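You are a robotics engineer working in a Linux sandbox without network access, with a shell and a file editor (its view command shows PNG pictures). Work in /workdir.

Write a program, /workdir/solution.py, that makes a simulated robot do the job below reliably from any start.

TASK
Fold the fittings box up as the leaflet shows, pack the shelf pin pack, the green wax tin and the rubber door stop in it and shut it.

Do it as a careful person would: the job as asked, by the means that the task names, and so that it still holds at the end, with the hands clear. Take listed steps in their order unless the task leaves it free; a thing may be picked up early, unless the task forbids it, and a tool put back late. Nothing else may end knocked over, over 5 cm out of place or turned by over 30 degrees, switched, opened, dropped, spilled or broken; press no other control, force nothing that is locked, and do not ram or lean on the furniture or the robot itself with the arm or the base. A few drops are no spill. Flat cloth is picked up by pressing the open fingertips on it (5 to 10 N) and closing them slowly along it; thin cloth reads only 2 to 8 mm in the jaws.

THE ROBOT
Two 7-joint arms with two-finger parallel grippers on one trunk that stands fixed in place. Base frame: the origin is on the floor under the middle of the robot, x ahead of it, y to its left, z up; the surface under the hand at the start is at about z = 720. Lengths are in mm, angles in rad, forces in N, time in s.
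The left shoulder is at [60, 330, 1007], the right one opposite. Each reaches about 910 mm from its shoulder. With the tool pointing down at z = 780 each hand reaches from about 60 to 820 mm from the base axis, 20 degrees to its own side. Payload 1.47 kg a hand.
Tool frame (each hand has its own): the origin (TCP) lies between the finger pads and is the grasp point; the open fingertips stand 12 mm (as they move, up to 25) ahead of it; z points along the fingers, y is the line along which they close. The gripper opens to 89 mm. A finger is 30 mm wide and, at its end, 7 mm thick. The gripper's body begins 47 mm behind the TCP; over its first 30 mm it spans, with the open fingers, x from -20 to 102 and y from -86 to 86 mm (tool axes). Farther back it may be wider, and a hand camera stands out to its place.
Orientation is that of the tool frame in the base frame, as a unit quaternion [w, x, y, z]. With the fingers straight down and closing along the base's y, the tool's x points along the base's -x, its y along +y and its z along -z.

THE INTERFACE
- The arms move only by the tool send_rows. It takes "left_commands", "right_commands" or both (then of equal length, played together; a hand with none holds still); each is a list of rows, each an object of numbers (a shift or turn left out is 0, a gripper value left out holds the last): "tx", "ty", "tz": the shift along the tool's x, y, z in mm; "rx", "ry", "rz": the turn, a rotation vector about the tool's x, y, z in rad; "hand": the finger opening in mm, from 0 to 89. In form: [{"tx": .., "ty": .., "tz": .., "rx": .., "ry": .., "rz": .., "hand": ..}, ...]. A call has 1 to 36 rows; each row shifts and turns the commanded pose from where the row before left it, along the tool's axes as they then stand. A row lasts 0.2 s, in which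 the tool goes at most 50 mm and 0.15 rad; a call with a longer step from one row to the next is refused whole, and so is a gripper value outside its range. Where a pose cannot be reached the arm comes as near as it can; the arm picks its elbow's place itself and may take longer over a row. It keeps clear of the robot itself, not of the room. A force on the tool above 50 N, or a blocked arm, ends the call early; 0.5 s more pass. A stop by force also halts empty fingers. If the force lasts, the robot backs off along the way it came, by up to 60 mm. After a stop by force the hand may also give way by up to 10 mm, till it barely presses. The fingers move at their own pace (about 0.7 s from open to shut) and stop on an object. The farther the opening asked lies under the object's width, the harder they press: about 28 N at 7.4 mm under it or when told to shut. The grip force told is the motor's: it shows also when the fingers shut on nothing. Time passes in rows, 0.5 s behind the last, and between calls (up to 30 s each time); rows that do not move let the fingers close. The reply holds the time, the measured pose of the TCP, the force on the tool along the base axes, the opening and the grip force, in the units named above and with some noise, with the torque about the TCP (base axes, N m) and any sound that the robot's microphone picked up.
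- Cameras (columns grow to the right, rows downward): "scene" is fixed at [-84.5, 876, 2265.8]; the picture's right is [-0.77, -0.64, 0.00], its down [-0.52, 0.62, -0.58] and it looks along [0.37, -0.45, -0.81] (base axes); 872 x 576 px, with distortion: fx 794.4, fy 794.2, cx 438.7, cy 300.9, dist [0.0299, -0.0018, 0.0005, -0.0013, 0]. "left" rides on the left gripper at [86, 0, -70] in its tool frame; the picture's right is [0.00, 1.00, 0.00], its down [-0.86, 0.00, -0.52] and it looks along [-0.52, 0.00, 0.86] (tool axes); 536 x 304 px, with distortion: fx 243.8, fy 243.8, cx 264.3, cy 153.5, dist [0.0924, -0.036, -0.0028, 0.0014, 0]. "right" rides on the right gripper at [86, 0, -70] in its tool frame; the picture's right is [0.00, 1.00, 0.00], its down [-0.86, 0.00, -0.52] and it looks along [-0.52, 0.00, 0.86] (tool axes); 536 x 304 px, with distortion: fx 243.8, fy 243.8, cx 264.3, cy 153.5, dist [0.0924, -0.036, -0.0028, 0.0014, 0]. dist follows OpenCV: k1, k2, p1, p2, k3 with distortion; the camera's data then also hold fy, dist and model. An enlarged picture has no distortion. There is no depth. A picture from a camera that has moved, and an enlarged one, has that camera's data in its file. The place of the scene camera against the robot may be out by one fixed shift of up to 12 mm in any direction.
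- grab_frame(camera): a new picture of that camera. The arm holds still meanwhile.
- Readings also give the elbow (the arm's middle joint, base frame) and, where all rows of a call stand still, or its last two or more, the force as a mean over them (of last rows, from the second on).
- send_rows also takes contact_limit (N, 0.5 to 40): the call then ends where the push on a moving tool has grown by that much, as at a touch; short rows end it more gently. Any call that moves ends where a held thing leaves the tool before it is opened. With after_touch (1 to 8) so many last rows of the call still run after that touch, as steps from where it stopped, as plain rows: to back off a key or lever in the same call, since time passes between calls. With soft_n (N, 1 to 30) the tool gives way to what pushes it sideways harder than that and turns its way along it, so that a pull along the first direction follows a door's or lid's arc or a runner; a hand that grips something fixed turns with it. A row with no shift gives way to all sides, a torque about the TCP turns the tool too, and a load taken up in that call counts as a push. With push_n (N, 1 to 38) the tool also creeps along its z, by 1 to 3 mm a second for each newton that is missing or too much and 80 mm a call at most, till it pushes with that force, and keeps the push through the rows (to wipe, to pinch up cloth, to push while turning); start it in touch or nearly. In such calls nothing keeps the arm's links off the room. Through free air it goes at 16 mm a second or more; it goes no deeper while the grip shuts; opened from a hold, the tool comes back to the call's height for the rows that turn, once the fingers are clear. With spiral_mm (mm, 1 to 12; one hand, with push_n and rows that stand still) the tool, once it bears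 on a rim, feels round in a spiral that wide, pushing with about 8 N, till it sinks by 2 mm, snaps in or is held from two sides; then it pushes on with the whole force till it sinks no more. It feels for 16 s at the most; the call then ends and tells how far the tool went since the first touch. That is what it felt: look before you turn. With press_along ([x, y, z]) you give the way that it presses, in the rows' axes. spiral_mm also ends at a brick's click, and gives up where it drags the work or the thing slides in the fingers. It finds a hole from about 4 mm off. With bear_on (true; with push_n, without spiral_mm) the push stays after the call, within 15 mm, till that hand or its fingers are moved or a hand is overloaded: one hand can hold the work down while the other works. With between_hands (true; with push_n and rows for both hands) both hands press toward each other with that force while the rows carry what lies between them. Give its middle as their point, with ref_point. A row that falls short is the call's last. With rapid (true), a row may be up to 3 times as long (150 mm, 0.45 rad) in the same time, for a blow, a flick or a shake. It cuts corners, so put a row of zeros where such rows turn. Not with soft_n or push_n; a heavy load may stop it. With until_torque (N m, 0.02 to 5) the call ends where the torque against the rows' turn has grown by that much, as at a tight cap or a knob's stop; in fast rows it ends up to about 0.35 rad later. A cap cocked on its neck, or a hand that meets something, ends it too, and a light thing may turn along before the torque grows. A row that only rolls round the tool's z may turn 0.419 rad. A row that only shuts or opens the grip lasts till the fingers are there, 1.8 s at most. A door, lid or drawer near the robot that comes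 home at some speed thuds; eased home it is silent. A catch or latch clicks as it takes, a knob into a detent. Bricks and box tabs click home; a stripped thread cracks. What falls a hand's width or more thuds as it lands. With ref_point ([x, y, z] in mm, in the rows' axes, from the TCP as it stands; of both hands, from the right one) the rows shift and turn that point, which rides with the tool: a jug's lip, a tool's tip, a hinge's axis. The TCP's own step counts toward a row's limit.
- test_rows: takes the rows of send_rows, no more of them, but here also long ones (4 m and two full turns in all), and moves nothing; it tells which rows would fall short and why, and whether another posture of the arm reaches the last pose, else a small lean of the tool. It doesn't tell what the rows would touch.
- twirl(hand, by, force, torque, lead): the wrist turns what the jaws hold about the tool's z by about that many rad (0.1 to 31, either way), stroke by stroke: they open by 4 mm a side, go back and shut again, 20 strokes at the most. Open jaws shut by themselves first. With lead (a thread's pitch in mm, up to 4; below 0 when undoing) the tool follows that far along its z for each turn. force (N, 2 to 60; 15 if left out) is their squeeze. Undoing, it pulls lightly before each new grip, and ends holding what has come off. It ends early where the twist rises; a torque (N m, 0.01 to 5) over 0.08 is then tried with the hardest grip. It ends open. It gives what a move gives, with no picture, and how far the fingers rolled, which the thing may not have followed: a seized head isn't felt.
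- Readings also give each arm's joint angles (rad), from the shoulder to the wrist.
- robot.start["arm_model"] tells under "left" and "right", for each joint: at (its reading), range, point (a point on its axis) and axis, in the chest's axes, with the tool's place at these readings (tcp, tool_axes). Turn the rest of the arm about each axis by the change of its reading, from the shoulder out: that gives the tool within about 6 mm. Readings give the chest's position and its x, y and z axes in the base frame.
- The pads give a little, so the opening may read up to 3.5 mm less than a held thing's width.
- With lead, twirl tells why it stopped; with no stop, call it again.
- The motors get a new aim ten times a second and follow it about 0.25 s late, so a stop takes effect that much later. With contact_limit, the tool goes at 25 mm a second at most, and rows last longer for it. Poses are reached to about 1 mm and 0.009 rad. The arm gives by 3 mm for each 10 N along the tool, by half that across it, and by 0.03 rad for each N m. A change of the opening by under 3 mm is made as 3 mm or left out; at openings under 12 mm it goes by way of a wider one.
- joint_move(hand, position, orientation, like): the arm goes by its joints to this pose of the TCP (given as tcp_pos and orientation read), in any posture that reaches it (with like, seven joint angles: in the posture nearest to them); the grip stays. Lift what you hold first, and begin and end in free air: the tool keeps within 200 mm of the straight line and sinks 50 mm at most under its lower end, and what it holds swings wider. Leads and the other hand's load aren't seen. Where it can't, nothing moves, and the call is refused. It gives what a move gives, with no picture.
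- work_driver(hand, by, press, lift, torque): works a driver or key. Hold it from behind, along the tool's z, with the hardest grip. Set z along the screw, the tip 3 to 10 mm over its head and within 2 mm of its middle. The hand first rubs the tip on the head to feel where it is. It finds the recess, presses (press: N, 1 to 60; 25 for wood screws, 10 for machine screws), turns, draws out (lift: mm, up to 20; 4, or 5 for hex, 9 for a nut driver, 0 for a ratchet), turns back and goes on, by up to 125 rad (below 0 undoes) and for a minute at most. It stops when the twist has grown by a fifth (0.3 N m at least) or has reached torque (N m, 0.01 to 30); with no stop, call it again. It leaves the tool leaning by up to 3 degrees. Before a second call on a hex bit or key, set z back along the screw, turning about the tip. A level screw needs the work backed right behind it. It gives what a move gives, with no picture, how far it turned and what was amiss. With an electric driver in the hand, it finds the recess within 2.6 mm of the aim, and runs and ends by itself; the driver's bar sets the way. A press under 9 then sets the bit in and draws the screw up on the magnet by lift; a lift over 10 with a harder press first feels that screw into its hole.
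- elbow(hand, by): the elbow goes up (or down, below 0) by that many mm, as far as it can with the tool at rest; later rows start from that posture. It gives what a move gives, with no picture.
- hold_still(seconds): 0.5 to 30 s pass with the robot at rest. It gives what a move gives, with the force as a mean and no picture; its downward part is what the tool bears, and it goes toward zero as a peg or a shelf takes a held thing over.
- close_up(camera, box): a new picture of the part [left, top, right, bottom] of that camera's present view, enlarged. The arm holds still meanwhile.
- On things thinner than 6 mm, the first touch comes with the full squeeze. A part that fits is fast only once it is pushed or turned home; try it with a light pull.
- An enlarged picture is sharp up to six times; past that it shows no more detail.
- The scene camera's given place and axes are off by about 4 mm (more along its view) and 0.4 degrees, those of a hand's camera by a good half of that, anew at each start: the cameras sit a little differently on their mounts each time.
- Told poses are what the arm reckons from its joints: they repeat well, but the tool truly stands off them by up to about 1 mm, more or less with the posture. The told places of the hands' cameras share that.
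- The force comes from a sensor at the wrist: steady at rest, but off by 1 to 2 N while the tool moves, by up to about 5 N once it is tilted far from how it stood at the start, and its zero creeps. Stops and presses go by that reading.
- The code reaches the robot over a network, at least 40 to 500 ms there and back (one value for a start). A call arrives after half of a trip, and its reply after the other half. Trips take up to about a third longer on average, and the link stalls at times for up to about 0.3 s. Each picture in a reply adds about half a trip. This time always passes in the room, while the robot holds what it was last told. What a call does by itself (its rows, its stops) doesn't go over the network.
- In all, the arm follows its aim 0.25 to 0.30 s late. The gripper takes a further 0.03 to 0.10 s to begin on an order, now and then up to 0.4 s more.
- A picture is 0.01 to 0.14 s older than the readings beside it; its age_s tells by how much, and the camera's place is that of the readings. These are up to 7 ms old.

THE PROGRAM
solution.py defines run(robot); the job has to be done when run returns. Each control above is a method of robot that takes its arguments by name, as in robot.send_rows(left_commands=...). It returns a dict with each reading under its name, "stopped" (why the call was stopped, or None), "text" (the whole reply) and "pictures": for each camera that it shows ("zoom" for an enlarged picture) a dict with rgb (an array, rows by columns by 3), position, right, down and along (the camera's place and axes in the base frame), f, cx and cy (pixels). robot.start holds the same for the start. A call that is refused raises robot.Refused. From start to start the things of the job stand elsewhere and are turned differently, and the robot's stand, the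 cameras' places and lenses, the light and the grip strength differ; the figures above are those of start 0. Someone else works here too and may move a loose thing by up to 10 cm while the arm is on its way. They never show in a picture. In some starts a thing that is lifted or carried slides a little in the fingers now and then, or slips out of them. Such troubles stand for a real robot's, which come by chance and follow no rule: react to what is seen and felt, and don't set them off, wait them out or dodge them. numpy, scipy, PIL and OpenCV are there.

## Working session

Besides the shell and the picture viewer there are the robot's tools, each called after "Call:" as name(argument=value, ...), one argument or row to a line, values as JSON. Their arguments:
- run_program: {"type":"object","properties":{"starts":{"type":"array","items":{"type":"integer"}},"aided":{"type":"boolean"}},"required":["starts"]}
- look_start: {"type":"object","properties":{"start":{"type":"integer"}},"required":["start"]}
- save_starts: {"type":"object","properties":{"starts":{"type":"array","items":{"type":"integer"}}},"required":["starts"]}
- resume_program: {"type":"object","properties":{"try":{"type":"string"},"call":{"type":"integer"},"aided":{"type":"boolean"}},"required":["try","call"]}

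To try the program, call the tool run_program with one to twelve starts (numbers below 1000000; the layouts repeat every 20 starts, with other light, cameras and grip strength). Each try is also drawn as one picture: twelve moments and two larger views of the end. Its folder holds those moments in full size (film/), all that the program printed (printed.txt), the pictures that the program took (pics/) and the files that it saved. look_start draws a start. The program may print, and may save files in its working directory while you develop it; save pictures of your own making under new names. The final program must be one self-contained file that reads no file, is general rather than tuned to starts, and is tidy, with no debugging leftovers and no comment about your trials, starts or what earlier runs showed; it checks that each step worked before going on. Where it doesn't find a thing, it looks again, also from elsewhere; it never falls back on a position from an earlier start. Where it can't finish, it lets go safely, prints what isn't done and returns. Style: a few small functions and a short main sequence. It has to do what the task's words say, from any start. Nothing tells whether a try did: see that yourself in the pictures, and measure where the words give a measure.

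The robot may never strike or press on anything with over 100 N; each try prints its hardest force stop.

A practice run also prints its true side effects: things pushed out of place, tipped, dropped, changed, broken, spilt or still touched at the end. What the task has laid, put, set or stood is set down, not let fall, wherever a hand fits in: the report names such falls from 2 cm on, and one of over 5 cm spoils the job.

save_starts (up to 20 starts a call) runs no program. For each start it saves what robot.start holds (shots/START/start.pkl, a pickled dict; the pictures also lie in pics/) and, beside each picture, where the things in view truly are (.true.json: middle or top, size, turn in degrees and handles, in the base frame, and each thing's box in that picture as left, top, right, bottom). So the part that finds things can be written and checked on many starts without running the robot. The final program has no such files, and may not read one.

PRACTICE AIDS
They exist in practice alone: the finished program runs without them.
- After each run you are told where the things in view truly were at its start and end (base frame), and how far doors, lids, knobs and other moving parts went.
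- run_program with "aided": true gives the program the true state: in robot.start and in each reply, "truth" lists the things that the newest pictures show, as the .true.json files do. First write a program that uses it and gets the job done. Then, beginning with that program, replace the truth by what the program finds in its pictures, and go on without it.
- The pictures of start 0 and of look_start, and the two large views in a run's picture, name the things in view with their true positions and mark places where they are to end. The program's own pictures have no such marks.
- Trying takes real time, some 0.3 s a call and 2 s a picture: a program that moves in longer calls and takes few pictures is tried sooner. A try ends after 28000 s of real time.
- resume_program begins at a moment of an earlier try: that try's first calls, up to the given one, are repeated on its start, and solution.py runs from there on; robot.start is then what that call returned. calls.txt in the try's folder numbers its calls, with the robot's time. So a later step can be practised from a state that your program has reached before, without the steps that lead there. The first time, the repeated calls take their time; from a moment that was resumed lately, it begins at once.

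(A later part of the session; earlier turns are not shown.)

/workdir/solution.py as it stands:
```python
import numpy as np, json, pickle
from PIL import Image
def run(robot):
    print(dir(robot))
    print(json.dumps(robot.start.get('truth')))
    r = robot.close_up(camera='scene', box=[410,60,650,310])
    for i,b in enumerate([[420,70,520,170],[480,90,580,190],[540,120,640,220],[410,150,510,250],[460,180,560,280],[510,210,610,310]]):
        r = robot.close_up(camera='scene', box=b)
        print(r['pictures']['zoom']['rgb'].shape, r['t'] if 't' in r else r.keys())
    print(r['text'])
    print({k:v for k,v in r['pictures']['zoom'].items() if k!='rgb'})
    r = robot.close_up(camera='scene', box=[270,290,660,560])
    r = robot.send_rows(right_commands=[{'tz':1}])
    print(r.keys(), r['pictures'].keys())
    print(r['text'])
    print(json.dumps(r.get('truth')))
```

Call:
run_program(
  starts=[1],
  aided=true,
)

```text
start 1: the program ran to its end; ended at 3 s after 9 calls; force stops 0; side effects: none; picture: runs/002_start1/film.png
truly, at the start (base frame, mm): fittings box middle [538.0, -135.0, 722.0], turned -157.0 degrees; shelf pin pack middle [634.0, 244.0, 733.0], turned 9.0 degrees; fittings box inside top [539.0, -136.0, 723.0], turned -157.0 degrees; green wax tin middle [458.0, 93.0, 732.0], turned -17.0 degrees; rubber door stop middle [559.0, 119.0, 735.0], turned -4.0 degrees; fittings box right side middle [424.0, -184.0, 722.0], turned to -0.0 degrees (shut 90.0, open 0.0); fittings box inner wall middle [478.0, 3.0, 722.0], turned to 0.0 degrees (shut 90.0, open 0.0); watch cushion middle [433.0, 370.0, 737.0], turned -90.0 degrees; fittings box right front ear middle [384.0, -91.0, 722.0], turned to -0.0 degrees (shut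 90.0, open 0.0); fittings box right back ear middle [464.0, -275.0, 722.0], turned to 0.0 degrees (shut 90.0, open 0.0); watch cushion middle [513.0, 370.0, 737.0], turned -90.0 degrees; fittings box wall top middle [488.0, -20.0, 722.0], turned to 0.0 degrees (shut 90.0, open 0.0); fittings box front wall middle [498.0, -44.0, 722.0], turned to -0.0 degrees (shut 90.0, open 0.0); fittings box back wall middle [577.0, -226.0, 722.0], turned to -0.1 degrees (shut 90.0, open 0.0); watch cushion middle [593.0, 370.0, 737.0], turned -90.0 degrees; fittings box left front ear middle [611.0, 8.0, 722.0], turned to -0.0 degrees (shut 90.0, open 0.0)
truly, at the end (base frame, mm): fittings box middle [538.0, -135.0, 722.0], turned -157.0 degrees; shelf pin pack middle [634.0, 244.0, 733.0], turned 9.0 degrees; fittings box inside top [539.0, -136.0, 723.0], turned -157.0 degrees; green wax tin middle [458.0, 93.0, 732.0], turned -17.0 degrees; rubber door stop middle [559.0, 119.0, 735.0], turned -4.0 degrees; fittings box right side middle [424.0, -184.0, 722.0], turned to -0.0 degrees (shut 90.0, open 0.0); fittings box inner wall middle [478.0, 3.0, 722.0], turned to 0.0 degrees (shut 90.0, open 0.0); fittings box right front ear middle [384.0, -91.0, 722.0], turned to -0.0 degrees (shut 90.0, open 0.0); watch cushion middle [433.0, 370.0, 737.0], turned -90.0 degrees; fittings box right back ear middle [464.0, -275.0, 722.0], turned to 0.0 degrees (shut 90.0, open 0.0); watch cushion middle [513.0, 370.0, 737.0], turned -90.0 degrees; fittings box wall top middle [488.0, -20.0, 722.0], turned to 0.0 degrees (shut 90.0, open 0.0); fittings box front wall middle [498.0, -44.0, 722.0], turned to -0.0 degrees (shut 90.0, open 0.0); fittings box back wall middle [577.0, -226.0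, 722.0], turned to -0.1 degrees (shut 90.0, open 0.0); watch cushion middle [593.0, 370.0, 737.0], turned -90.0 degrees; fittings box left front ear middle [611.0, 8.0, 722.0], turned to -0.0 degrees (shut 90.0, open 0.0)
truly, parts that move: fittings box right side turns from 90 (shut) to 0 (open) degrees: -0 at the start, -0 to -0 on the way, -0 at the end; fittings box inner wall turns from 90 (shut) to 0 (open) degrees: 0 at the start, 0 to 0 on the way, 0 at the end; fittings box right front ear turns from 90 (shut) to 0 (open) degrees: -0 at the start, -0 to -0 on the way, -0 at the end; fittings box right back ear turns from 90 (shut) to 0 (open) degrees: 0 at the start, 0 to 0 on the way, 0 at the end; fittings box wall top turns from 90 (shut) to 0 (open) degrees: 0 at the start, 0 to 0 on the way, 0 at the end; fittings box front wall turns from 90 (shut) to 0 (open) degrees: -0 at the start, -0 to -0 on the way, -0 at the end; fittings box back wall turns from 90 (shut) to 0 (open) degrees: -0.1 at the start, -0.1 to -0.1 on the way, -0.1 at the end; fittings box left front ear turns from 90 (shut) to 0 (open) degrees: -0 at the start, -0 to -0 on the way, -0 at the end
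 "tilt": 0, "foot_top_z": [720.0, 746.0]}, {"name": "fittings box inside", "top": [539.0, -136.0, 723.0], "size": [176.0, 116.0], "yaw": -157.0}, {"name": "green wax tin", "centre": [458.0, 93.0, 732.0], "size": [49.0, 49.0, 24.0], "yaw": -17.0, "tilt": 0, "foot_top_z": [720.0, 744.0]}, {"name": "rubber door stop", "centre": [559.0, 119.0, 735.0], "size": [41.0, 41.0, 30.0], "yaw": -4.0, "tilt": 0, "foot_top_z": [720.0, 750.0]}, {"name": "fittings box right side", "centre": [424.0, -184.0, 722.0], "moves": "turns", "axis": [-0.4, 0.92, 0.0], "pivot": [445.0, -175.0, 722.0], "now": -0.0, "shut_open": [90.0, 0.0]}, {"name": "fittings box inner wall", "centre": [478.0, 3.0, 722.0], "handles": [[472.0, 16.0, 722.0]], "moves": "turns", "axis": [0.92, 0.4, 0.0], "pivot": [487.0, -17.0, 722.0], "now": 0.0, "shut_open": [90.0, 0.0]}, {"name": "fittings box right front ear", "centre": [384.0, -91.0, 722.0], "handles": [[379.0, -69.0, 722.0]], "moves": "turns", "axis": [0.92, 0.4, 0.0], "pivot": [394.0, -117.0, 722.0], "now": -0.0, "shut_open": [90.0, 0.0]}, {"name": "watch cushion", "centre": [433.0, 370.0, 737.0], "size": [48.0, 48.0, 34.0], "yaw": -90.0, "tilt": 0, "foot_top_z": [720.0, 754.0]}, {"name": "fittings box right back ear", "centre": [464.0, -275.0, 722.0], "handles": [[475.0, -290.0, 722.0]], "moves": "turns", "axis": [-0.92, -0.4, 0.0], "pivot": [453.0, -252.0, 722.0], "now": 0.0, "shut_open": [90.0, 0.0]}, {"name": "watch cushion", "centre": [513.0, 370.0, 737.0], "size": [48.0, 48.0, 34.0], "yaw": -90.0, "tilt": 0, "foot_top_z": [720.0, 754.0]}, {"name": "fittings box wall top", "centre": [488.0, -20.0, 722.0], "moves": "turns", "axis": [0.92, 0.4, 0.0], "pivot": [490.0, -23.0, 722.0], "now": 0.0, "shut_open": [90.0, 0.0]}, {"name": "fittings box front wall", "centre":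 [498.0, -44.0, 722.0], "moves": "turns", "axis": [0.92, 0.4, 0.0], "pivot": [508.0, -64.0, 722.0], "now": -0.0, "shut_open": [90.0, 0.0]}, {"name": "fittings box back wall", "centre": [577.0, -226.0, 722.0], "moves": "turns", "axis": [-0.92, -0.4, 0.0], "pivot": [568.0, -205.0, 722.0], "now": -0.1, "shut_open": [90.0, 0.0]}, {"name": "watch cushion", "centre": [593.0, 370.0, 737.0], "size": [48.0, 48.0, 34.0], "yaw": -90.0, "tilt": 0, "foot_top_z": [720.0, 754.0]}, {"name": "fittings box left front ear", "centre": [611.0, 8.0, 722.0], "handles": [[594.0, 25.0, 722.0]], "moves": "turns", "axis": [0.92, 0.4, 0.0], "pivot": [623.0, -18.0, 722.0], "now": -0.0, "shut_open": [90.0, 0.0]}]
```

```bash
cd /workdir; ls -R runs/002_start1 | head -60; cut -c1-1500 runs/002_start1/printed.txt; cat runs/002_start1/calls.txt
```

```text
runs/002_start1:
calls.txt
film
film.png
pics
printed.txt
solution.py

runs/002_start1/film:
00_0s.png
01_0s.png
02_0s.png
03_0s.png
04_0s.png
05_0s.png
06_3s.png
07_3s.png
08_3s.png
09_3s.png
10_3s.png
11_3s.png

runs/002_start1/pics:
000_left.json
000_left.png
000_right.json
000_right.png
000_scene.json
000_scene.png
001_zoom.json
001_zoom.png
002_zoom.json
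002_zoom.png
003_zoom.json
003_zoom.png
004_zoom.json
004_zoom.png
005_zoom.json
005_zoom.png
006_zoom.json
006_zoom.png
007_zoom.json
007_zoom.png
008_zoom.json
008_zoom.png
['Refused', '__class__', '__delattr__', '__dict__', '__dir__', '__doc__', '__eq__', '__firstlineno__', '__format__', '__ge__', '__getattr__', '__getattribute__', '__getstate__', '__gt__', '__hash__', '__init__', '__init_subclass__', '__le__', '__lt__', '__module__', '__ne__', '__new__', '__reduce__', '__reduce_ex__', '__repr__', '__setattr__', '__sizeof__', '__static_attributes__', '__str__', '__subclasshook__', '__weakref__', '_answer', '_n', 'start']
[{"name": "fittings box", "centre": [538.0, -135.0, 722.0], "size": [203.0, 153.0, 3.0], "yaw": -157.0, "tilt": 0, "foot_top_z": [720.0, 723.0]}, {"name": "shelf pin pack", "centre": [634.0, 244.0, 733.0], "size": [75.0, 45.0, 26.0], "yaw": 9.0, "tilt": 0, "foot_top_z": [720.0, 746.0]}, {"name": "fittings box inside", "top": [539.0, -136.0, 723.0], "size": [176.0, 116.0], "yaw": -157.0}, {"name": "green wax tin", "centre": [458.0, 93.0, 732.0], "size": [49.0, 49.0, 24.0], "yaw": -17.0, "tilt": 0, "foot_top_z": [720.0, 744.0]}, {"name": "rubber door stop", "centre": [559.0, 119.0, 735.0], "size": [41.0, 41.0, 30.0], "yaw": -4.0, "tilt": 0, "foot_top_z": [720.0, 750.0]}, {"name": "fittings box right side", "centre": [424.0, -184.0, 722.0], "moves": "turns", "axis": [-0.4, 0.92, 0.0], "pivot": [445.0, -175.0, 722.0], "now": -0.0, "shut_open": [90.0, 0.0]}, {"name": "fittings box inner wall", "centre": [478.0, 3.0, 722.0], "handles": [[472.0, 16.0, 722.0]], "moves": "turns", "axis": [0.92, 0.4, 0.0], "pivot": [487.0, -17.0, 722.0], "now": 0.0, "shut_open": [90.0, 0.0]}, {"name": "watch cushion", "centre": [433.0, 370.0, 737.0], "size": [48.0, 48.0, 34.0],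 "yaw": -90.0, "tilt": 0, "foot_top_z": [720.0, 754.0]}, {"name": "fittings box right front ear", "centre": [384.0, -91.0, 722.0], "handles": [[379.0, -69.0, 722.0]], "moves": "turns", "axis": [0.92, 0.4, 0.0], "pivot": [394.0, -117.0, 722.0], "now": -0.0, "shut_open": [90.0, 0.0]}, {"name": "fittings box right back ear", "centre
(577, 872, 3) dict_keys(['stopped', 'text', '5.80 times; it has an f, cx and cy of its own', 'truth', 'pictures'])
(577, 872, 3) dict_keys(['stopped', 'text', '5.79 times; it has an f, cx and cy of its own', 'truth', 'pictures'])
(577, 872, 3) dict_keys(['stopped', 'text', '5.78 times; it has an f, cx and cy of its own', 'truth', 'pictures'])
(577, 872, 3) dict_keys(['stopped', 'text', '5.78 times; it has an f, cx and cy of its own', 'truth', 'pictures'])
(577, 872, 3) dict_keys(['stopped', 'text', '5.77 times; it has an f, cx and cy of its own', 'truth', 'pictures'])
(577, 872, 3) dict_keys(['stopped', 'text', '5.77 times; it has an f, cx and cy of its own', 'truth', 'pictures'])
5.77 times; it has an f, cx and cy of its own
{'position': array([ 291.8, -829.3, 1334.7]), 'right': array([ 0.9293, -0.3693,  0.    ]), 'down': array([-0.2001, -0.5035, -0.8405]), 'along': array([ 0.3104,  0.7811, -0.5418]), 'f': 4063.1, 'cx': -263.9, 'cy': 524.4, 'age_s': 0.083}
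dict_keys(['stopped', 'text', 't', 'left_tcp_pos', 'left_orientation', 'left_wrist_force', 'left_moment', 'left_opening', 'left_grasp_force', 'left_joint angles', 'left_elbow', 'right_tcp_pos', 'right_orientation', 'right_wrist_force', 'right_moment', 'right_opening', 'right_grasp_force', 'right_joint angles', 'right_elbow', "right joints allow a turn about the tool's z of", 'chest position', 'chest axes', 'truth', 'pictures']) dict_keys([])
t: 2.9
left_tcp_pos: [430.2, 170.4, 1029.5]
left_orientation: [0.0, 0.0, 1.0, 0.0]
left_wrist_force: [0.0, 0.0, 0.0]
left_moment: [0.0, 0.0, -0.01]
left_opening: 88.9
left_grasp_force: 0.1
left_joint angles: [0.688, -0.264, -0.25, 2.126, -0.068, 1.272, -2.676]
left_elbow: [47.0, 356.9, 1302.9]
right_tcp_pos: [430.9, -168.7, 1063.1]
right_orientation: [0.001, -0.001, 1.0, 0.001]
right_wrist_force: [0.1, 0.0, 0.1]
right_moment: [0.01, 0.01, 0.0]
right_opening: 88.9
right_grasp_force: 0.2
right_joint angles: [1.475, -0.438, -0.866, 2.019, -0.332, 1.422, -2.435]
right_elbow: [90.9, -426.9, 1286.8]
right joints allow a turn about the tool's z of: [5.76, -1.396]
chest position: [-0.1, -0.2, 1006.9]
chest axes: [[1.0, 0.0, 0.0], [0.0, 1.0, 0.0], [0.0, 0.0, 1.0]]
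[{"name": "fittings box", "centre": [538.0, -135.0, 722.0], "size": [203.0, 153.0, 3.0], "yaw": -157.0, "tilt": 0, "foot_top_z": [720.0, 723.0]}, {"name": "shelf pin pack", "centre": [634.0, 244.0, 733.0], "size": [75.0, 45.0, 26.0], "yaw": 9.0, "tilt": 0, "foot_top_z": [720.0, 746.0]}, {"name": "fittings box inside", "top": [539.0, -136.0, 723.0], "size": [176.0, 116.0], "yaw": -157.0}, {"name": "green wax tin", "centre": [458.0, 93.0, 732.0], "size": [49.0, 49.0, 24.0], "yaw": -17.0, "tilt": 0, "foot_top_z": [720.0, 744.0]}, {"name": "rubber door stop", "centre": [559.0, 119.0, 735.0], "size": [41.0, 41.0, 30.0], "yaw": -4.0, "tilt": 0, "foot_top_z": [720.0, 750.0]}, {"name": "fittings box right side", "centre": [424.0, -184.0, 722.0], "moves": "turns", "axis": [-0.4, 0.92, 0.0], "pivot": [445.0, -175.0, 722.0], "now": -0.0, "shut_open": [90.0, 0.0]}, {"name": "fittings box inner wall", "centre": [478.0, 3.0, 722.0], "handles": [[472.0, 16.0, 722.0]], "moves": "turns", "axis": [0.92, 0.4, 0.0], "pivot": [487.0, -17.0, 722.0], "now": 0.0, "shut_open": [90.0, 0.0]}, {"name": "fittings box right front ear", "centre": [384.0, -91.0, 722.0], "handles": [[379.0, -69.0, 722.0]], "moves": "turns", "axis": [0.92, 0.4, 0.0], "pivot": [394.0, -117.0, 722.0], "now": -0.0, "shut_open": [90.0, 0.0]}, {"name": "watch cushion", "centre": [433.0, 370.0, 737.0], "size": [48.0, 48.0, 34.0], "yaw": -90.0, "tilt": 0, "foot_top_z": [720.0, 754.0]}, {"name": "fittings box right back ear", "centre
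1 0.1 s close_up
2 0.4 s close_up
3 0.6 s close_up
4 0.9 s close_up
5 1.1 s close_up
6 1.4 s close_up
7 1.6 s close_up
8 1.9 s close_up
9 2.9 s send_rows
```

View /workdir/runs/002_start1/pics/001_zoom.png

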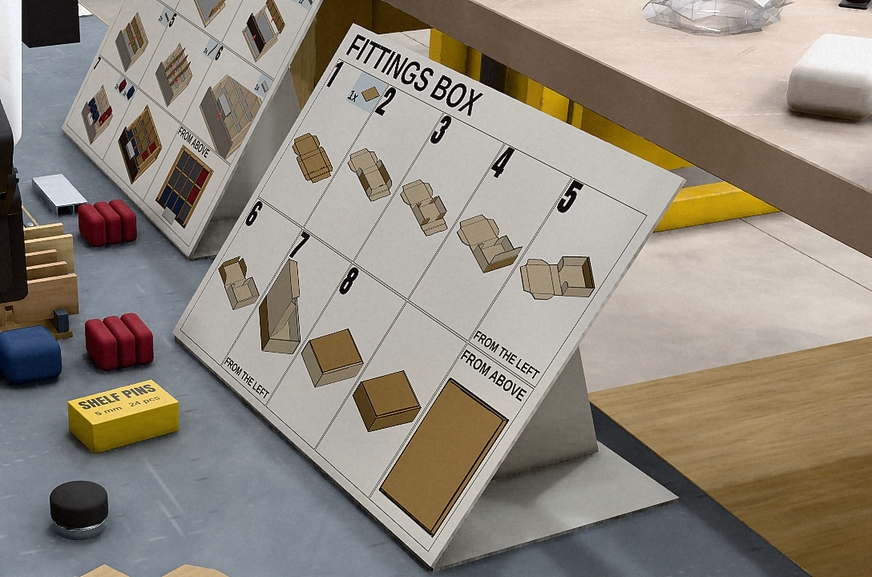

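View /workdir/runs/002_start1/pics/003_zoom.png

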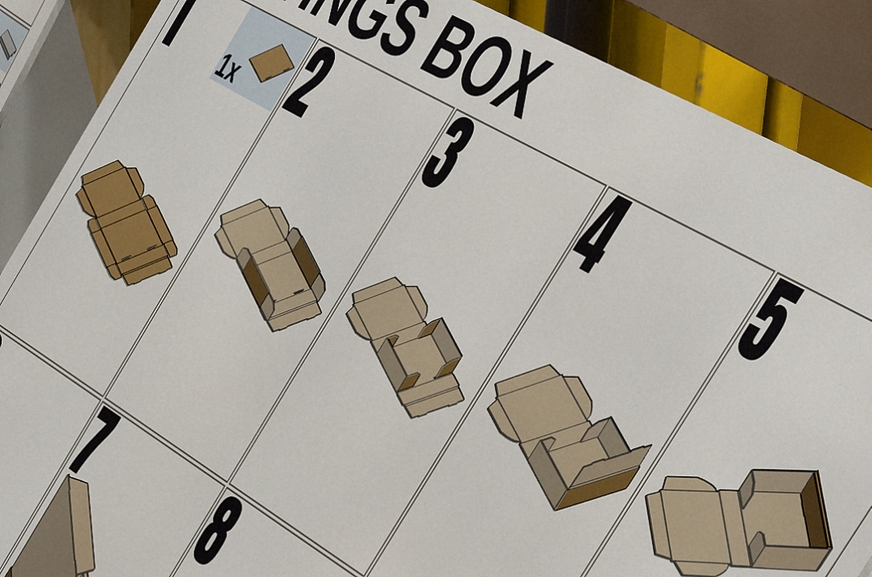

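View /workdir/runs/002_start1/pics/005_zoom.png

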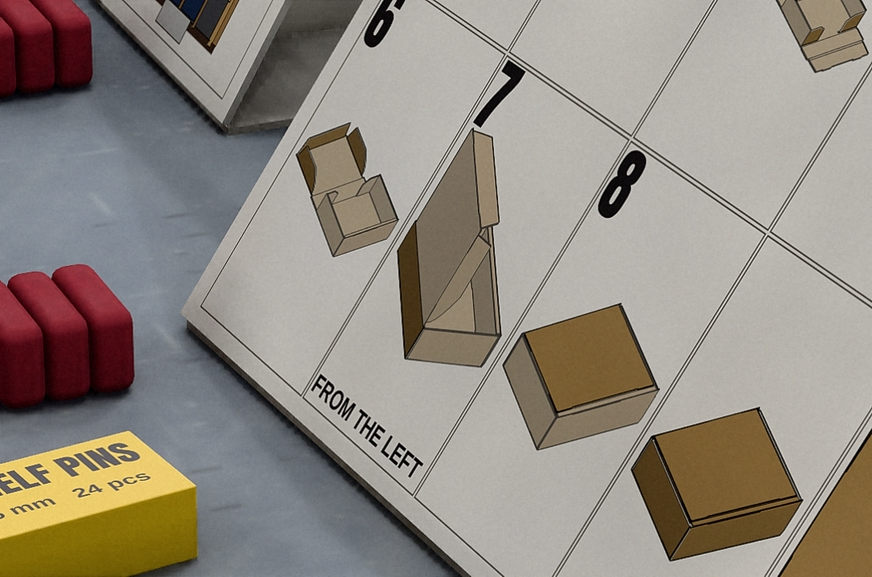

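View /workdir/runs/002_start1/pics/008_zoom.png

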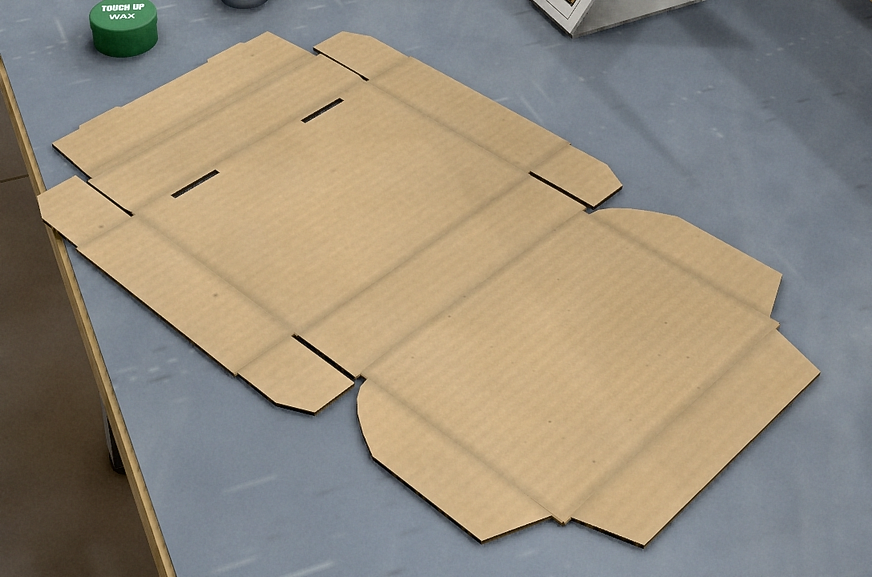

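```bash
cd /workdir; mkdir -p dev; cat > dev/lib0.py <<'EOF'
import numpy as np, json, cv2
from scipy.spatial.transform import Rotation as Rot
from PIL import Image
np.set_printoptions(precision=1, suppress=True, linewidth=200)

def qmat(q):
    return Rot.from_quat([q[1], q[2], q[3], q[0]]).as_matrix()
def mquat(R):
    x, y, z, w = Rot.from_matrix(R).as_quat()
    return [float(w), float(x), float(y), float(z)]
def rot(axis, deg):
    a = np.array(axis, float)
    return Rot.from_rotvec(a / np.linalg.norm(a) * np.radians(deg)).as_matrix()
X, Y, Z = np.eye(3)
DOWN = np.diag([-1., 1., -1.])

class Bot:
    def __init__(s, robot):
        s.r = robot
        s.last = robot.start
        s.cmd = {}
        s.truth = {}
        s.note(robot.start)
        for h in ('left', 'right'): s.sync(h)
    def note(s, r):
        if 'left_tcp_pos' in r: s.last = r
        for t in r.get('truth') or []: s.truth[t['name']] = t
        return r
    def pose(s, h):
        return np.array(s.last[h + '_tcp_pos'], float), qmat(s.last[h + '_orientation'])
    def sync(s, h):
        s.cmd[h] = s.pose(h)
    def force(s, h):
        return np.array(s.last[h + '_wrist_force'])
    def rows(s, h, way, step=40., turn=0.13):
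        p, R = s.cmd[h]
        out = []
        for w in way:
            p1 = p if w[0] is None else np.array(w[0], float)
            R1 = R if w[1] is None else w[1]
            g = w[2] if len(w) > 2 else None
            rv = Rot.from_matrix(R.T @ R1).as_rotvec()
            n = max(1, int(np.ceil(max(np.linalg.norm(p1 - p) / step, np.linalg.norm(rv) / turn) - 1e-6)))
            d = (p1 - p) / n
            dR = Rot.from_rotvec(rv / n).as_matrix()
            for i in range(n):
                t = R.T @ d
                row = dict(zip(('tx', 'ty', 'tz', 'rx', 'ry', 'rz'), map(float, [*t, *(rv / n)])))
                if g is not None: row['hand'] = float(g)
                p, R = p + d, R @ dR
                out.append((row, p, R))
        return out
    def go(s, left=None, right=None, step=40., turn=0.13, **kw):
        plan = {h: s.rows(h, w, step, turn) for h, w in (('left', left), ('right', right)) if w}
        n = max(map(len, plan.values()))
        for h, v in plan.items():
            v += [({'tx': 0.}, v[-1][1], v[-1][2])] * (n - len(v))
        for i in range(0, n, 36):
            r = s.note(s.r.send_rows(**{h + '_commands': [x[0] for x in v[i:i + 36]] for h, v in plan.items()}, **kw))
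            for h, v in plan.items():
                s.cmd[h] = v[i:i + 36][-1][1:]
            if r['stopped']:
                print('STOP', r['stopped'])
                for h in plan: s.sync(h)
                break
        return r
    def show(s, tag=''):
        for h in ('left', 'right'):
            p, R = s.pose(h)
            e = p - s.cmd[h][0]
            a = np.degrees(np.linalg.norm(Rot.from_matrix(R.T @ s.cmd[h][1]).as_rotvec()))
            print(tag, h[0], 't', s.last['t'], p, 'err', e, round(a, 1), 'F', s.force(h), 'M', s.last[h + '_moment'], 'open', s.last[h + '_opening'])
    def grab(s, cam):
        return s.note(s.r.grab_frame(camera=cam))['pictures'][cam]
    def zoom(s, cam, box):
        return s.note(s.r.close_up(camera=cam, box=[int(b) for b in box]))['pictures']['zoom']
def look_pose(eye, along, right):
    a = np.array(along, float); a /= np.linalg.norm(a)
    r = np.array(right, float); r -= a * (a @ r); r /= np.linalg.norm(r)
    C = np.c_[r, np.cross(a, r), a]
    Ct = np.c_[[0, 1, 0], [-0.8556, 0, -0.5177], [-0.5177, 0, 0.8556]]
    R = C @ Ct.T
    R = Rot.from_matrix(R).as_matrix()
    return np.array(eye, float) - R @ [86, 0, -70], R
EOF
cat > dev/e1.py <<'EOF'
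def run(robot):
    b = Bot(robot)
    b.go(left=[([430, 330, 1030], None)])
    p, R = look_pose([540, -135, 1050], [0, 0, -1], [-0.39, 0.92, 0])
    b.go(right=[(p, R)])
    b.show()
    b.grab('right')
    b.grab('scene')
    c = np.array([538, -135, 0]); u = np.array([-0.92, -0.39, 0]); v = np.array([0.39, -0.92, 0])
    for du, dv in [(-70, -90), (70, -90), (70, 70), (-70, 70), (-70, 230), (70, 230)]:
        p, R = look_pose(c + u * du + v * dv + [0, 0, 1000], [0, 0, -1], [-0.39, 0.92, 0])
        b.go(right=[(p, R)])
        b.show()
        b.zoom('right', [154, 70, 374, 236])
        print({k: (t.get('pivot'), t.get('centre'), t.get('handles')) for k, t in b.truth.items() if 'box' in k})
    p, R = look_pose([480, 40, 1050], [0.8, 0, -0.45], [0, 1, 0])
    b.go(right=[(p, R)])
    b.show()
    b.grab('right')
    b.grab('scene')
    for bx in [[130, 20, 400, 240], [130, 20, 270, 130], [260, 20, 400, 130], [130, 120, 270, 240], [260, 120, 400, 240]]:
        b.zoom('right', bx)
    json.dump(b.truth, open('truth.json', 'w'))
EOF
cat dev/lib0.py dev/e1.py > solution.py
```

```text
(no output)
```

Call:
run_program(
  starts=[1],
  aided=true,
)

```text
start 1: the program ran to its end; ended at 20 s after 24 calls; force stops 0; side effects: none; picture: runs/003_start1/film.png
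truly, at the start (base frame, mm): fittings box middle [538.0, -135.0, 722.0], turned -157.0 degrees; shelf pin pack middle [634.0, 244.0, 733.0], turned 9.0 degrees; fittings box inside top [539.0, -136.0, 723.0], turned -157.0 degrees; green wax tin middle [458.0, 93.0, 732.0], turned -17.0 degrees; rubber door stop middle [559.0, 119.0, 735.0], turned -4.0 degrees; fittings box right side middle [424.0, -184.0, 722.0], turned to -0.0 degrees (shut 90.0, open 0.0); fittings box inner wall middle [478.0, 3.0, 722.0], turned to 0.0 degrees (shut 90.0, open 0.0); watch cushion middle [433.0, 370.0, 737.0], turned -90.0 degrees; fittings box right front ear middle [384.0, -91.0, 722.0], turned to -0.0 degrees (shut 90.0, open 0.0); fittings box right back ear middle [464.0, -275.0, 722.0], turned to 0.0 degrees (shut 90.0, open 0.0); watch cushion middle [513.0, 370.0, 737.0], turned -90.0 degrees; fittings box wall top middle [488.0, -20.0, 722.0], turned to 0.0 degrees (shut 90.0, open 0.0); fittings box front wall middle [498.0, -44.0, 722.0], turned to -0.0 degrees (shut 90.0, open 0.0); fittings box back wall middle [577.0, -226.0, 722.0], turned to -0.1 degrees (shut 90.0, open 0.0); watch cushion middle [593.0, 370.0, 737.0], turned -90.0 degrees; fittings box left front ear middle [611.0, 8.0, 722.0], turned to -0.0 degrees (shut 90.0, open 0.0)
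truly, at the end (base frame, mm): fittings box middle [538.0, -135.0, 722.0], turned -157.0 degrees; shelf pin pack middle [634.0, 244.0, 733.0], turned 9.0 degrees; fittings box inside top [539.0, -136.0, 723.0], turned -157.0 degrees; green wax tin middle [458.0, 93.0, 732.0], turned -17.0 degrees; rubber door stop middle [559.0, 119.0, 735.0], turned -4.0 degrees; watch cushion middle [433.0, 370.0, 737.0], turned -90.0 degrees; watch cushion middle [513.0, 370.0, 737.0], turned -90.0 degrees; short divider middle [565.0, 440.0, 753.0], turned 0.0 degrees; watch cushion middle [593.0, 370.0, 737.0], turned -90.0 degrees; short divider middle [565.0, 470.0, 753.0], turned 0.0 degrees; short divider middle [565.0, 500.0, 753.0], turned 0.0 degrees; fittings box inner wall middle [478.0, 3.0, 722.0], turned to 0.0 degrees (shut 90.0, open 0.0); fittings box wall top middle [488.0, -20.0, 722.0], turned to 0.0 degrees (shut 90.0, open 0.0); long divider middle [565.0, 530.0, 753.0], turned 0.0 degrees; fittings box front wall middle [498.0, -44.0, 722.0], turned to -0.0 degrees (shut 90.0, open 0.0); fittings box left front ear middle [611.0, 8.0, 722.0], turned to -0.0 degrees (shut 90.0, open 0.0)
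truly, parts that move: fittings box right side turns from 90 (shut) to 0 (open) degrees: -0 at the start, -0 to -0 on the way, -0 at the end; fittings box inner wall turns from 90 (shut) to 0 (open) degrees: 0 at the start, 0 to 0 on the way, 0 at the end; fittings box right front ear turns from 90 (shut) to 0 (open) degrees: -0 at the start, -0 to -0 on the way, -0 at the end; fittings box right back ear turns from 90 (shut) to 0 (open) degrees: 0 at the start, 0 to 0 on the way, 0 at the end; fittings box wall top turns from 90 (shut) to 0 (open) degrees: 0 at the start, 0 to 0 on the way, 0 at the end; fittings box front wall turns from 90 (shut) to 0 (open) degrees: -0 at the start, -0 to -0 on the way, -0 at the end; fittings box back wall turns from 90 (shut) to 0 (open) degrees: -0.1 at the start, -0.1 to -0.1 on the way, -0.1 at the end; fittings box left front ear turns from 90 (shut) to 0 (open) degrees: -0 at the start, -0 to -0 on the way, -0 at the end
[623.0, -18.0, 722.0], [611.0, 8.0, 722.0], [[594.0, 25.0, 722.0]]), 'fittings box left side': ([631.0, -94.0, 722.0], [652.0, -85.0, 722.0], None), 'fittings box left back ear': ([682.0, -152.0, 722.0], [691.0, -176.0, 722.0], [[690.0, -197.0, 722.0]]), 'fittings box lid': ([586.0, -246.0, 721.0], [615.0, -312.0, 721.0], None), 'fittings box right lid wing': ([526.0, -351.0, 721.0], [511.0, -360.0, 721.0], [[504.0, -374.0, 721.0]]), 'fittings box lid flap': ([643.0, -378.0, 721.0], [651.0, -394.0, 721.0], [[655.0, -404.0, 721.0]]), 'fittings box left lid wing': ([704.0, -274.0, 721.0], [721.0, -269.0, 721.0], [[736.0, -274.0, 721.0]])}
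 l t 14.6 [ 430.4  329.8 1030.1] err [ 0.4 -0.2  0.1] 0.0 F [ 0.  -0.1  0. ] M [0.01, 0.01, -0.01] open 88.9
 r t 14.6 [ 485.2 -333.5  940.4] err [-112.5   25.8   44.8] 0.6 F [ 0.6  0.  -0.2] M [-0.03, 0.08, -0.04] open 88.9
{'fittings box': (None, [538.0, -135.0, 722.0], None), 'fittings box inside': (None, None, None), 'fittings box right side': ([445.0, -175.0, 722.0], [424.0, -184.0, 722.0], None), 'fittings box inner wall': ([487.0, -17.0, 722.0], [478.0, 3.0, 722.0], [[472.0, 16.0, 722.0]]), 'fittings box right front ear': ([394.0, -117.0, 722.0], [384.0, -91.0, 722.0], [[379.0, -69.0, 722.0]]), 'fittings box right back ear': ([453.0, -252.0, 722.0], [464.0, -275.0, 722.0], [[475.0, -290.0, 722.0]]), 'fittings box wall top': ([490.0, -23.0, 722.0], [488.0, -20.0, 722.0], None), 'fittings box front wall': ([508.0, -64.0, 722.0], [498.0, -44.0, 722.0], None), 'fittings box back wall': ([568.0, -205.0, 722.0], [577.0, -226.0, 722.0], None), 'fittings box left front ear': ([623.0, -18.0, 722.0], [611.0, 8.0, 722.0], [[594.0, 25.0, 722.0]]), 'fittings box left side': ([631.0, -94.0, 722.0], [652.0, -85.0, 722.0], None), 'fittings box left back ear': ([682.0, -152.0, 722.0], [691.0, -176.0, 722.0], [[690.0, -197.0, 722.0]]), 'fittings box lid': ([586.0, -246.0, 721.0], [615.0, -312.0, 721.0], None), 'fittings box right lid wing': ([526.0, -351.0, 721.0], [511.0, -360.0, 721.0], [[504.0, -374.0, 721.0]]), 'fittings box lid flap': ([643.0, -378.0, 721.0], [651.0, -394.0, 721.0], [[655.0, -404.0, 721.0]]), 'fittings box left lid wing': ([704.0, -274.0, 721.0], [721.0, -269.0, 721.0], [[736.0, -274.0, 721.0]])}
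 l t 17.7 [ 430.4  329.7 1030. ] err [ 0.4 -0.3  0. ] 0.0 F [0.1 0.2 0. ] M [-0.03, 0.02, -0.01] open 88.9
 r t 17.7 [ 477.8   66.  1076.2] err [-111.5   26.    44.8] 0.4 F [ 0.7 -0.3  0.3] M [0.03, 0.1, 0.05] open 88.9
```

```bash
cd /workdir; ls runs/003_start1 runs/003_start1/pics; grep -v fittings runs/003_start1/printed.txt; cat runs/003_start1/calls.txt
```

```text
runs/003_start1:
calls.txt
film
film.png
pics
printed.txt
solution.py
truth.json

runs/003_start1/pics:
000_left.json
000_left.png
000_right.json
000_right.png
000_scene.json
000_scene.png
003_right.json
003_right.png
004_scene.json
004_scene.png
006_zoom.json
006_zoom.png
008_zoom.json
008_zoom.png
010_zoom.json
010_zoom.png
013_zoom.json
013_zoom.png
015_zoom.json
015_zoom.png
017_zoom.json
017_zoom.png
020_right.json
020_right.png
021_scene.json
021_scene.png
022_zoom.json
022_zoom.png
023_zoom.json
023_zoom.png
024_zoom.json
024_zoom.png
025_zoom.json
025_zoom.png
026_zoom.json
026_zoom.png
 l t 3.9 [ 430.5  330.  1029.7] err [ 0.5  0.  -0.3] 0.0 F [ 0.2  0.  -0.3] M [-0.01, 0.03, 0.0] open 88.9
 r t 3.9 [ 574.3 -120.9  944.2] err [-0.1 -0.5 -1.4] 0.1 F [ 0.9  0.5 -0.8] M [-0.08, 0.16, -0.02] open 88.9
 l t 5.3 [ 430.2  329.9 1029.9] err [ 0.2 -0.1 -0.1] 0.0 F [ 0.3  0.1 -0.3] M [-0.03, 0.05, 0.01] open 88.9
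 r t 5.3 [ 575.2 -111.7  941.3] err [ -26.5 -101.4   45.7] 0.1 F [ 0.1  0.1 -0.9] M [-0.04, 0.06, -0.02] open 88.9
 l t 7.2 [ 430.2  329.9 1029.9] err [ 0.2 -0.1 -0.1] 0.0 F [ 0.2  0.1 -0.1] M [-0.01, 0.04, 0.0] open 88.9
 r t 7.2 [ 445.7 -165.8  940.6] err [ -27.2 -100.9   45. ] 0.3 F [0.3 0.3 0. ] M [-0.04, 0.04, 0.0] open 88.9
 l t 9.0 [ 430.2  330.  1029.8] err [ 0.2  0.  -0.2] 0.0 F [-0.2  0.   0. ] M [0.0, -0.03, 0.0] open 88.9
 r t 9.0 [ 508.  -312.8  941.8] err [ -27.3 -100.7   46.2] 0.2 F [ 0.   1.5 -0.7] M [-0.19, 0.08, 0.06] open 88.9
 l t 11.3 [ 430.4  329.7 1030.1] err [ 0.4 -0.3  0.1] 0.0 F [-0.1 -0.3 -0.1] M [0.04, -0.02, -0.01] open 88.9
 r t 11.3 [ 611.3 -270.3  940.8] err [ -52.8 -112.8   45.2] 0.2 F [ 0.4 -0.1 -0.5] M [-0.03, 0.08, -0.03] open 88.9
 l t 12.8 [ 430.4  329.7 1030. ] err [ 0.4 -0.3  0. ] 0.0 F [ 0.1 -0.2 -0.2] M [0.02, 0.02, 0.0] open 88.9
 r t 12.8 [ 614.7 -279.2  940.5] err [-111.8   25.5   44.9] 0.4 F [ 0.2  0.2 -0.6] M [-0.06, 0.06, 0.0] open 88.9
 l t 14.6 [ 430.4  329.8 1030.1] err [ 0.4 -0.2  0.1] 0.0 F [ 0.  -0.1  0. ] M [0.01, 0.01, -0.01] open 88.9
 r t 14.6 [ 485.2 -333.5  940.4] err [-112.5   25.8   44.8] 0.6 F [ 0.6  0.  -0.2] M [-0.03, 0.08, -0.04] open 88.9
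 l t 17.7 [ 430.4  329.7 1030. ] err [ 0.4 -0.3  0. ] 0.0 F [0.1 0.2 0. ] M [-0.03, 0.02, -0.01] open 88.9
 r t 17.7 [ 477.8   66.  1076.2] err [-111.5   26.    44.8] 0.4 F [ 0.7 -0.3  0.3] M [0.03, 0.1, 0.05] open 88.9
1 1.6 s send_rows
2 3.9 s send_rows
3 4.0 s grab_frame
4 4.3 s grab_frame
5 5.3 s send_rows
6 5.4 s close_up
7 7.2 s send_rows
8 7.4 s close_up
9 9.0 s send_rows
10 9.2 s close_up
11 11.3 s send_rows
12 11.4 s close_up
13 12.8 s send_rows
14 13.0 s close_up
15 14.6 s send_rows
16 14.7 s close_up
17 17.7 s send_rows
18 17.9 s grab_frame
19 18.1 s grab_frame
20 18.4 s close_up
21 18.6 s close_up
22 18.9 s close_up
23 19.1 s close_up
24 19.4 s close_up
```

View /workdir/runs/003_start1/film.png

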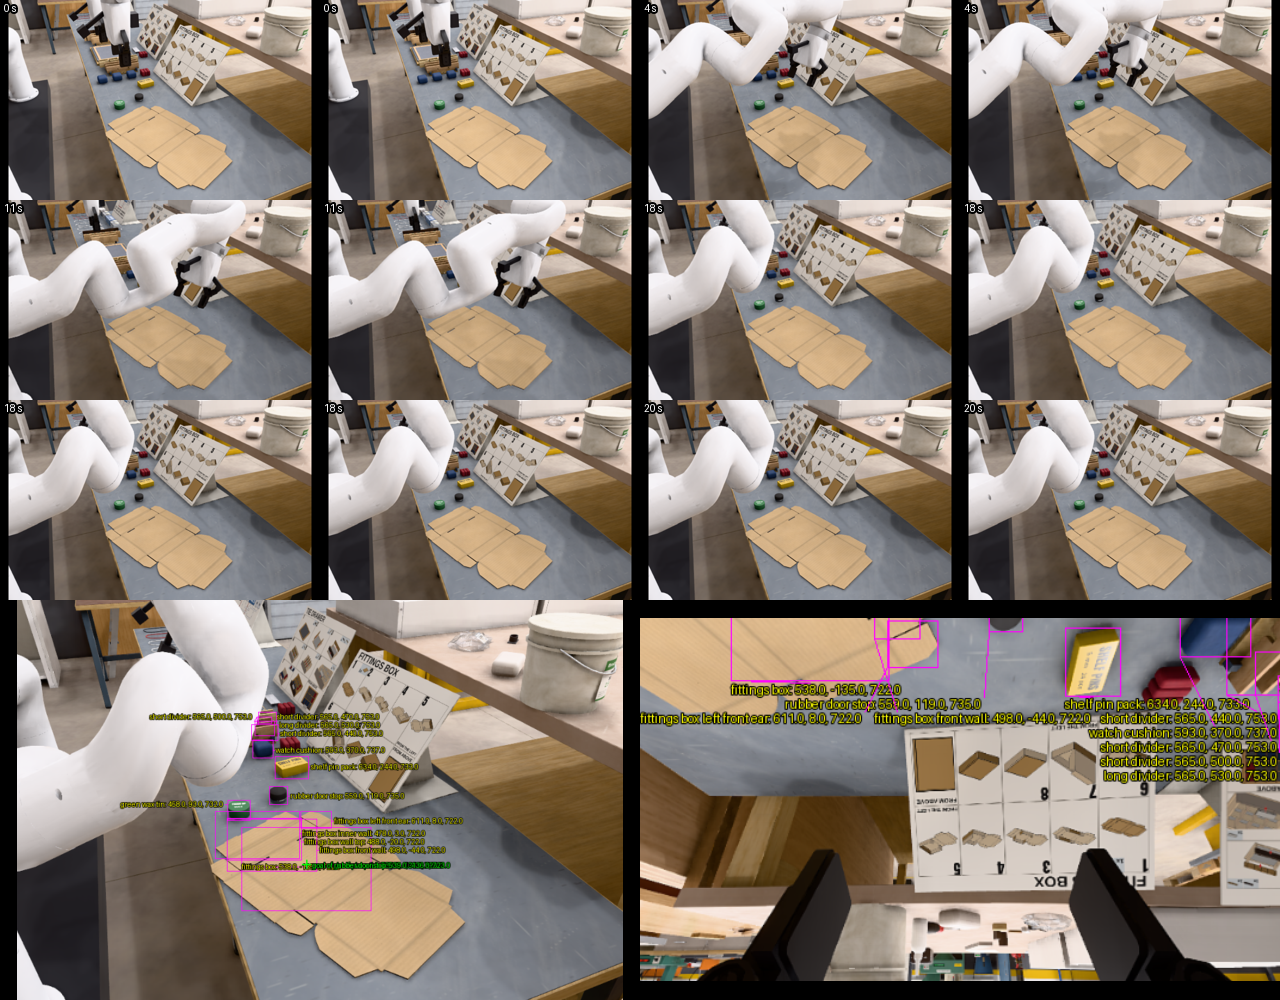

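```bash
cd /workdir; cat > dev/vis.py <<'EOF'
import numpy as np, json, cv2
from PIL import Image
def load(path):
    d=json.load(open(path.replace('.png','.json')))
    d={k:(np.array(v) if isinstance(v,list) else v) for k,v in d.items()}
    d['rgb']=np.array(Image.open(path).convert('RGB'))
    return d
def proj(c,P):
    P=np.asarray(P,float)-c['position']
    z=P@c['along']; x=P@c['right']/z; y=P@c['down']/z
    if 'dist' in c:
        k1,k2,p1,p2,k3=c['dist']; r2=x*x+y*y
        s=1+k1*r2+k2*r2*r2+k3*r2**3
        x,y=x*s+2*p1*x*y+p2*(r2+2*x*x), y*s+p1*(r2+2*y*y)+2*p2*x*y
        z=np.where(r2>2.2,-1,z)
    u=np.stack([c['f']*x+c['cx'], c.get('fy',c['f'])*y+c['cy']],-1)
    u[z<=0]=-1e4
    return u
def rect(c,o,ex,ey,xr,yr,s):
    xs=np.arange(xr[0],xr[1],1/s); ys=np.arange(yr[0],yr[1],1/s)
    P=np.array(o)+xs[None,:,None]*np.array(ex)+ys[:,None,None]*np.array(ey)
    u=proj(c,P).astype(np.float32)
    return cv2.remap(c['rgb'],u[...,0],u[...,1],cv2.INTER_CUBIC)
EOF
python3 - <<'EOF'
import sys; sys.path.insert(0,'dev')
from vis import *
T=json.load(open('runs/003_start1/truth.json'))
a=np.radians(-156.6); ex=np.array([np.cos(a),np.sin(a),0]); ey=np.array([-np.sin(a),np.cos(a),0])
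o=np.array([538,-134.7,723])
for k,t in T.items():
    if 'fittings' in k and 'pivot' in t:
        f=lambda p:np.round([(np.array(p)-o)@ex,(np.array(p)-o)@ey],1)
        print(k,'pivot',f(t['pivot']),'centre',f(t['centre']),[f(h) for h in t.get('handles',[])],t['shut_open'],t['axis'])
acc=0;w=0
for n in ['006','008','010','013','015','017']:
    c=load(f'runs/003_start1/pics/{n}_zoom.png')
    im=rect(c,o,ey,ex,(-190,320),(-160,160),3).astype(float)
    m=cv2.distanceTransform((im.sum(2)>0).astype(np.uint8),cv2.DIST_L2,3)[...,None]**6
    acc=acc+im*m; w=w+m
im=(acc/np.maximum(w,1e-9)).astype(np.uint8)
Image.fromarray(im).save('view/blank.png')
EOF
```

```text
fittings box right side pivot [1.014e+02 1.000e-01] centre [124.2  -0. ] [] [90.0, 0.0] [-0.4, 0.92, 0.0]
fittings box inner wall pivot [ 1.000e-01 -1.283e+02] centre [   0.4 -150.2] [array([   0.7, -164.5])] [90.0, 0.0] [0.92, 0.4, 0.0]
fittings box right front ear pivot [125.1 -73.4] centre [ 124.  -101.3] [array([ 119.8, -123.4])] [90.0, 0.0] [0.92, 0.4, 0.0]
fittings box right back ear pivot [124.6  73.9] centre [123.6  99.4] [array([119.5, 117.5])] [90.0, 0.0] [-0.92, -0.4, 0.0]
fittings box wall top pivot [  -0.3 -121.6] centre [   0.3 -125.1] [] [90.0, 0.0] [0.92, 0.4, 0.0]
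fittings box front wall pivot [ -0.5 -76.8] centre [  0.7 -99.1] [] [90.0, 0.0] [0.92, 0.4, 0.0]
fittings box back wall pivot [ 0.4 76.4] centre [ 0.5 99.3] [] [90.0, 0.0] [-0.92, -0.4, 0.0]
fittings box left front ear pivot [-124.4  -73.3] centre [-123.7 -102. ] [array([-114.8, -124.3])] [90.0, 0.0] [0.92, 0.4, 0.0]
fittings box left side pivot [-101.5   -0.4] centre [-124.4   -0.3] [] [90.0, 0.0] [0.4, -0.92, 0.0]
fittings box left back ear pivot [-125.3   73.1] centre [-124.    98.7] [array([-114.8,  117.5])] [90.0, 0.0] [-0.92, -0.4, 0.0]
fittings box lid pivot [  0.2 121.2] centre [ -0.3 193.3] [] [90.0, 0.0] [-0.92, -0.4, 0.0]
fittings box right lid wing pivot [ 96.9 193.7] centre [114.3 196. ] [array([126.2, 206.1])] [90.0, 0.0] [-0.4, 0.92, 0.0]
fittings box lid flap pivot [  0.3 265. ] centre [ -0.7 282.9] [array([ -0.4, 293.6])] [90.0, 0.0] [-0.92, -0.4, 0.0]
fittings box left lid wing pivot [-97.  193.8] centre [-114.6  195.9] [array([-126.4,  206.5])] [90.0, 0.0] [0.4, -0.92, 0.0]
```

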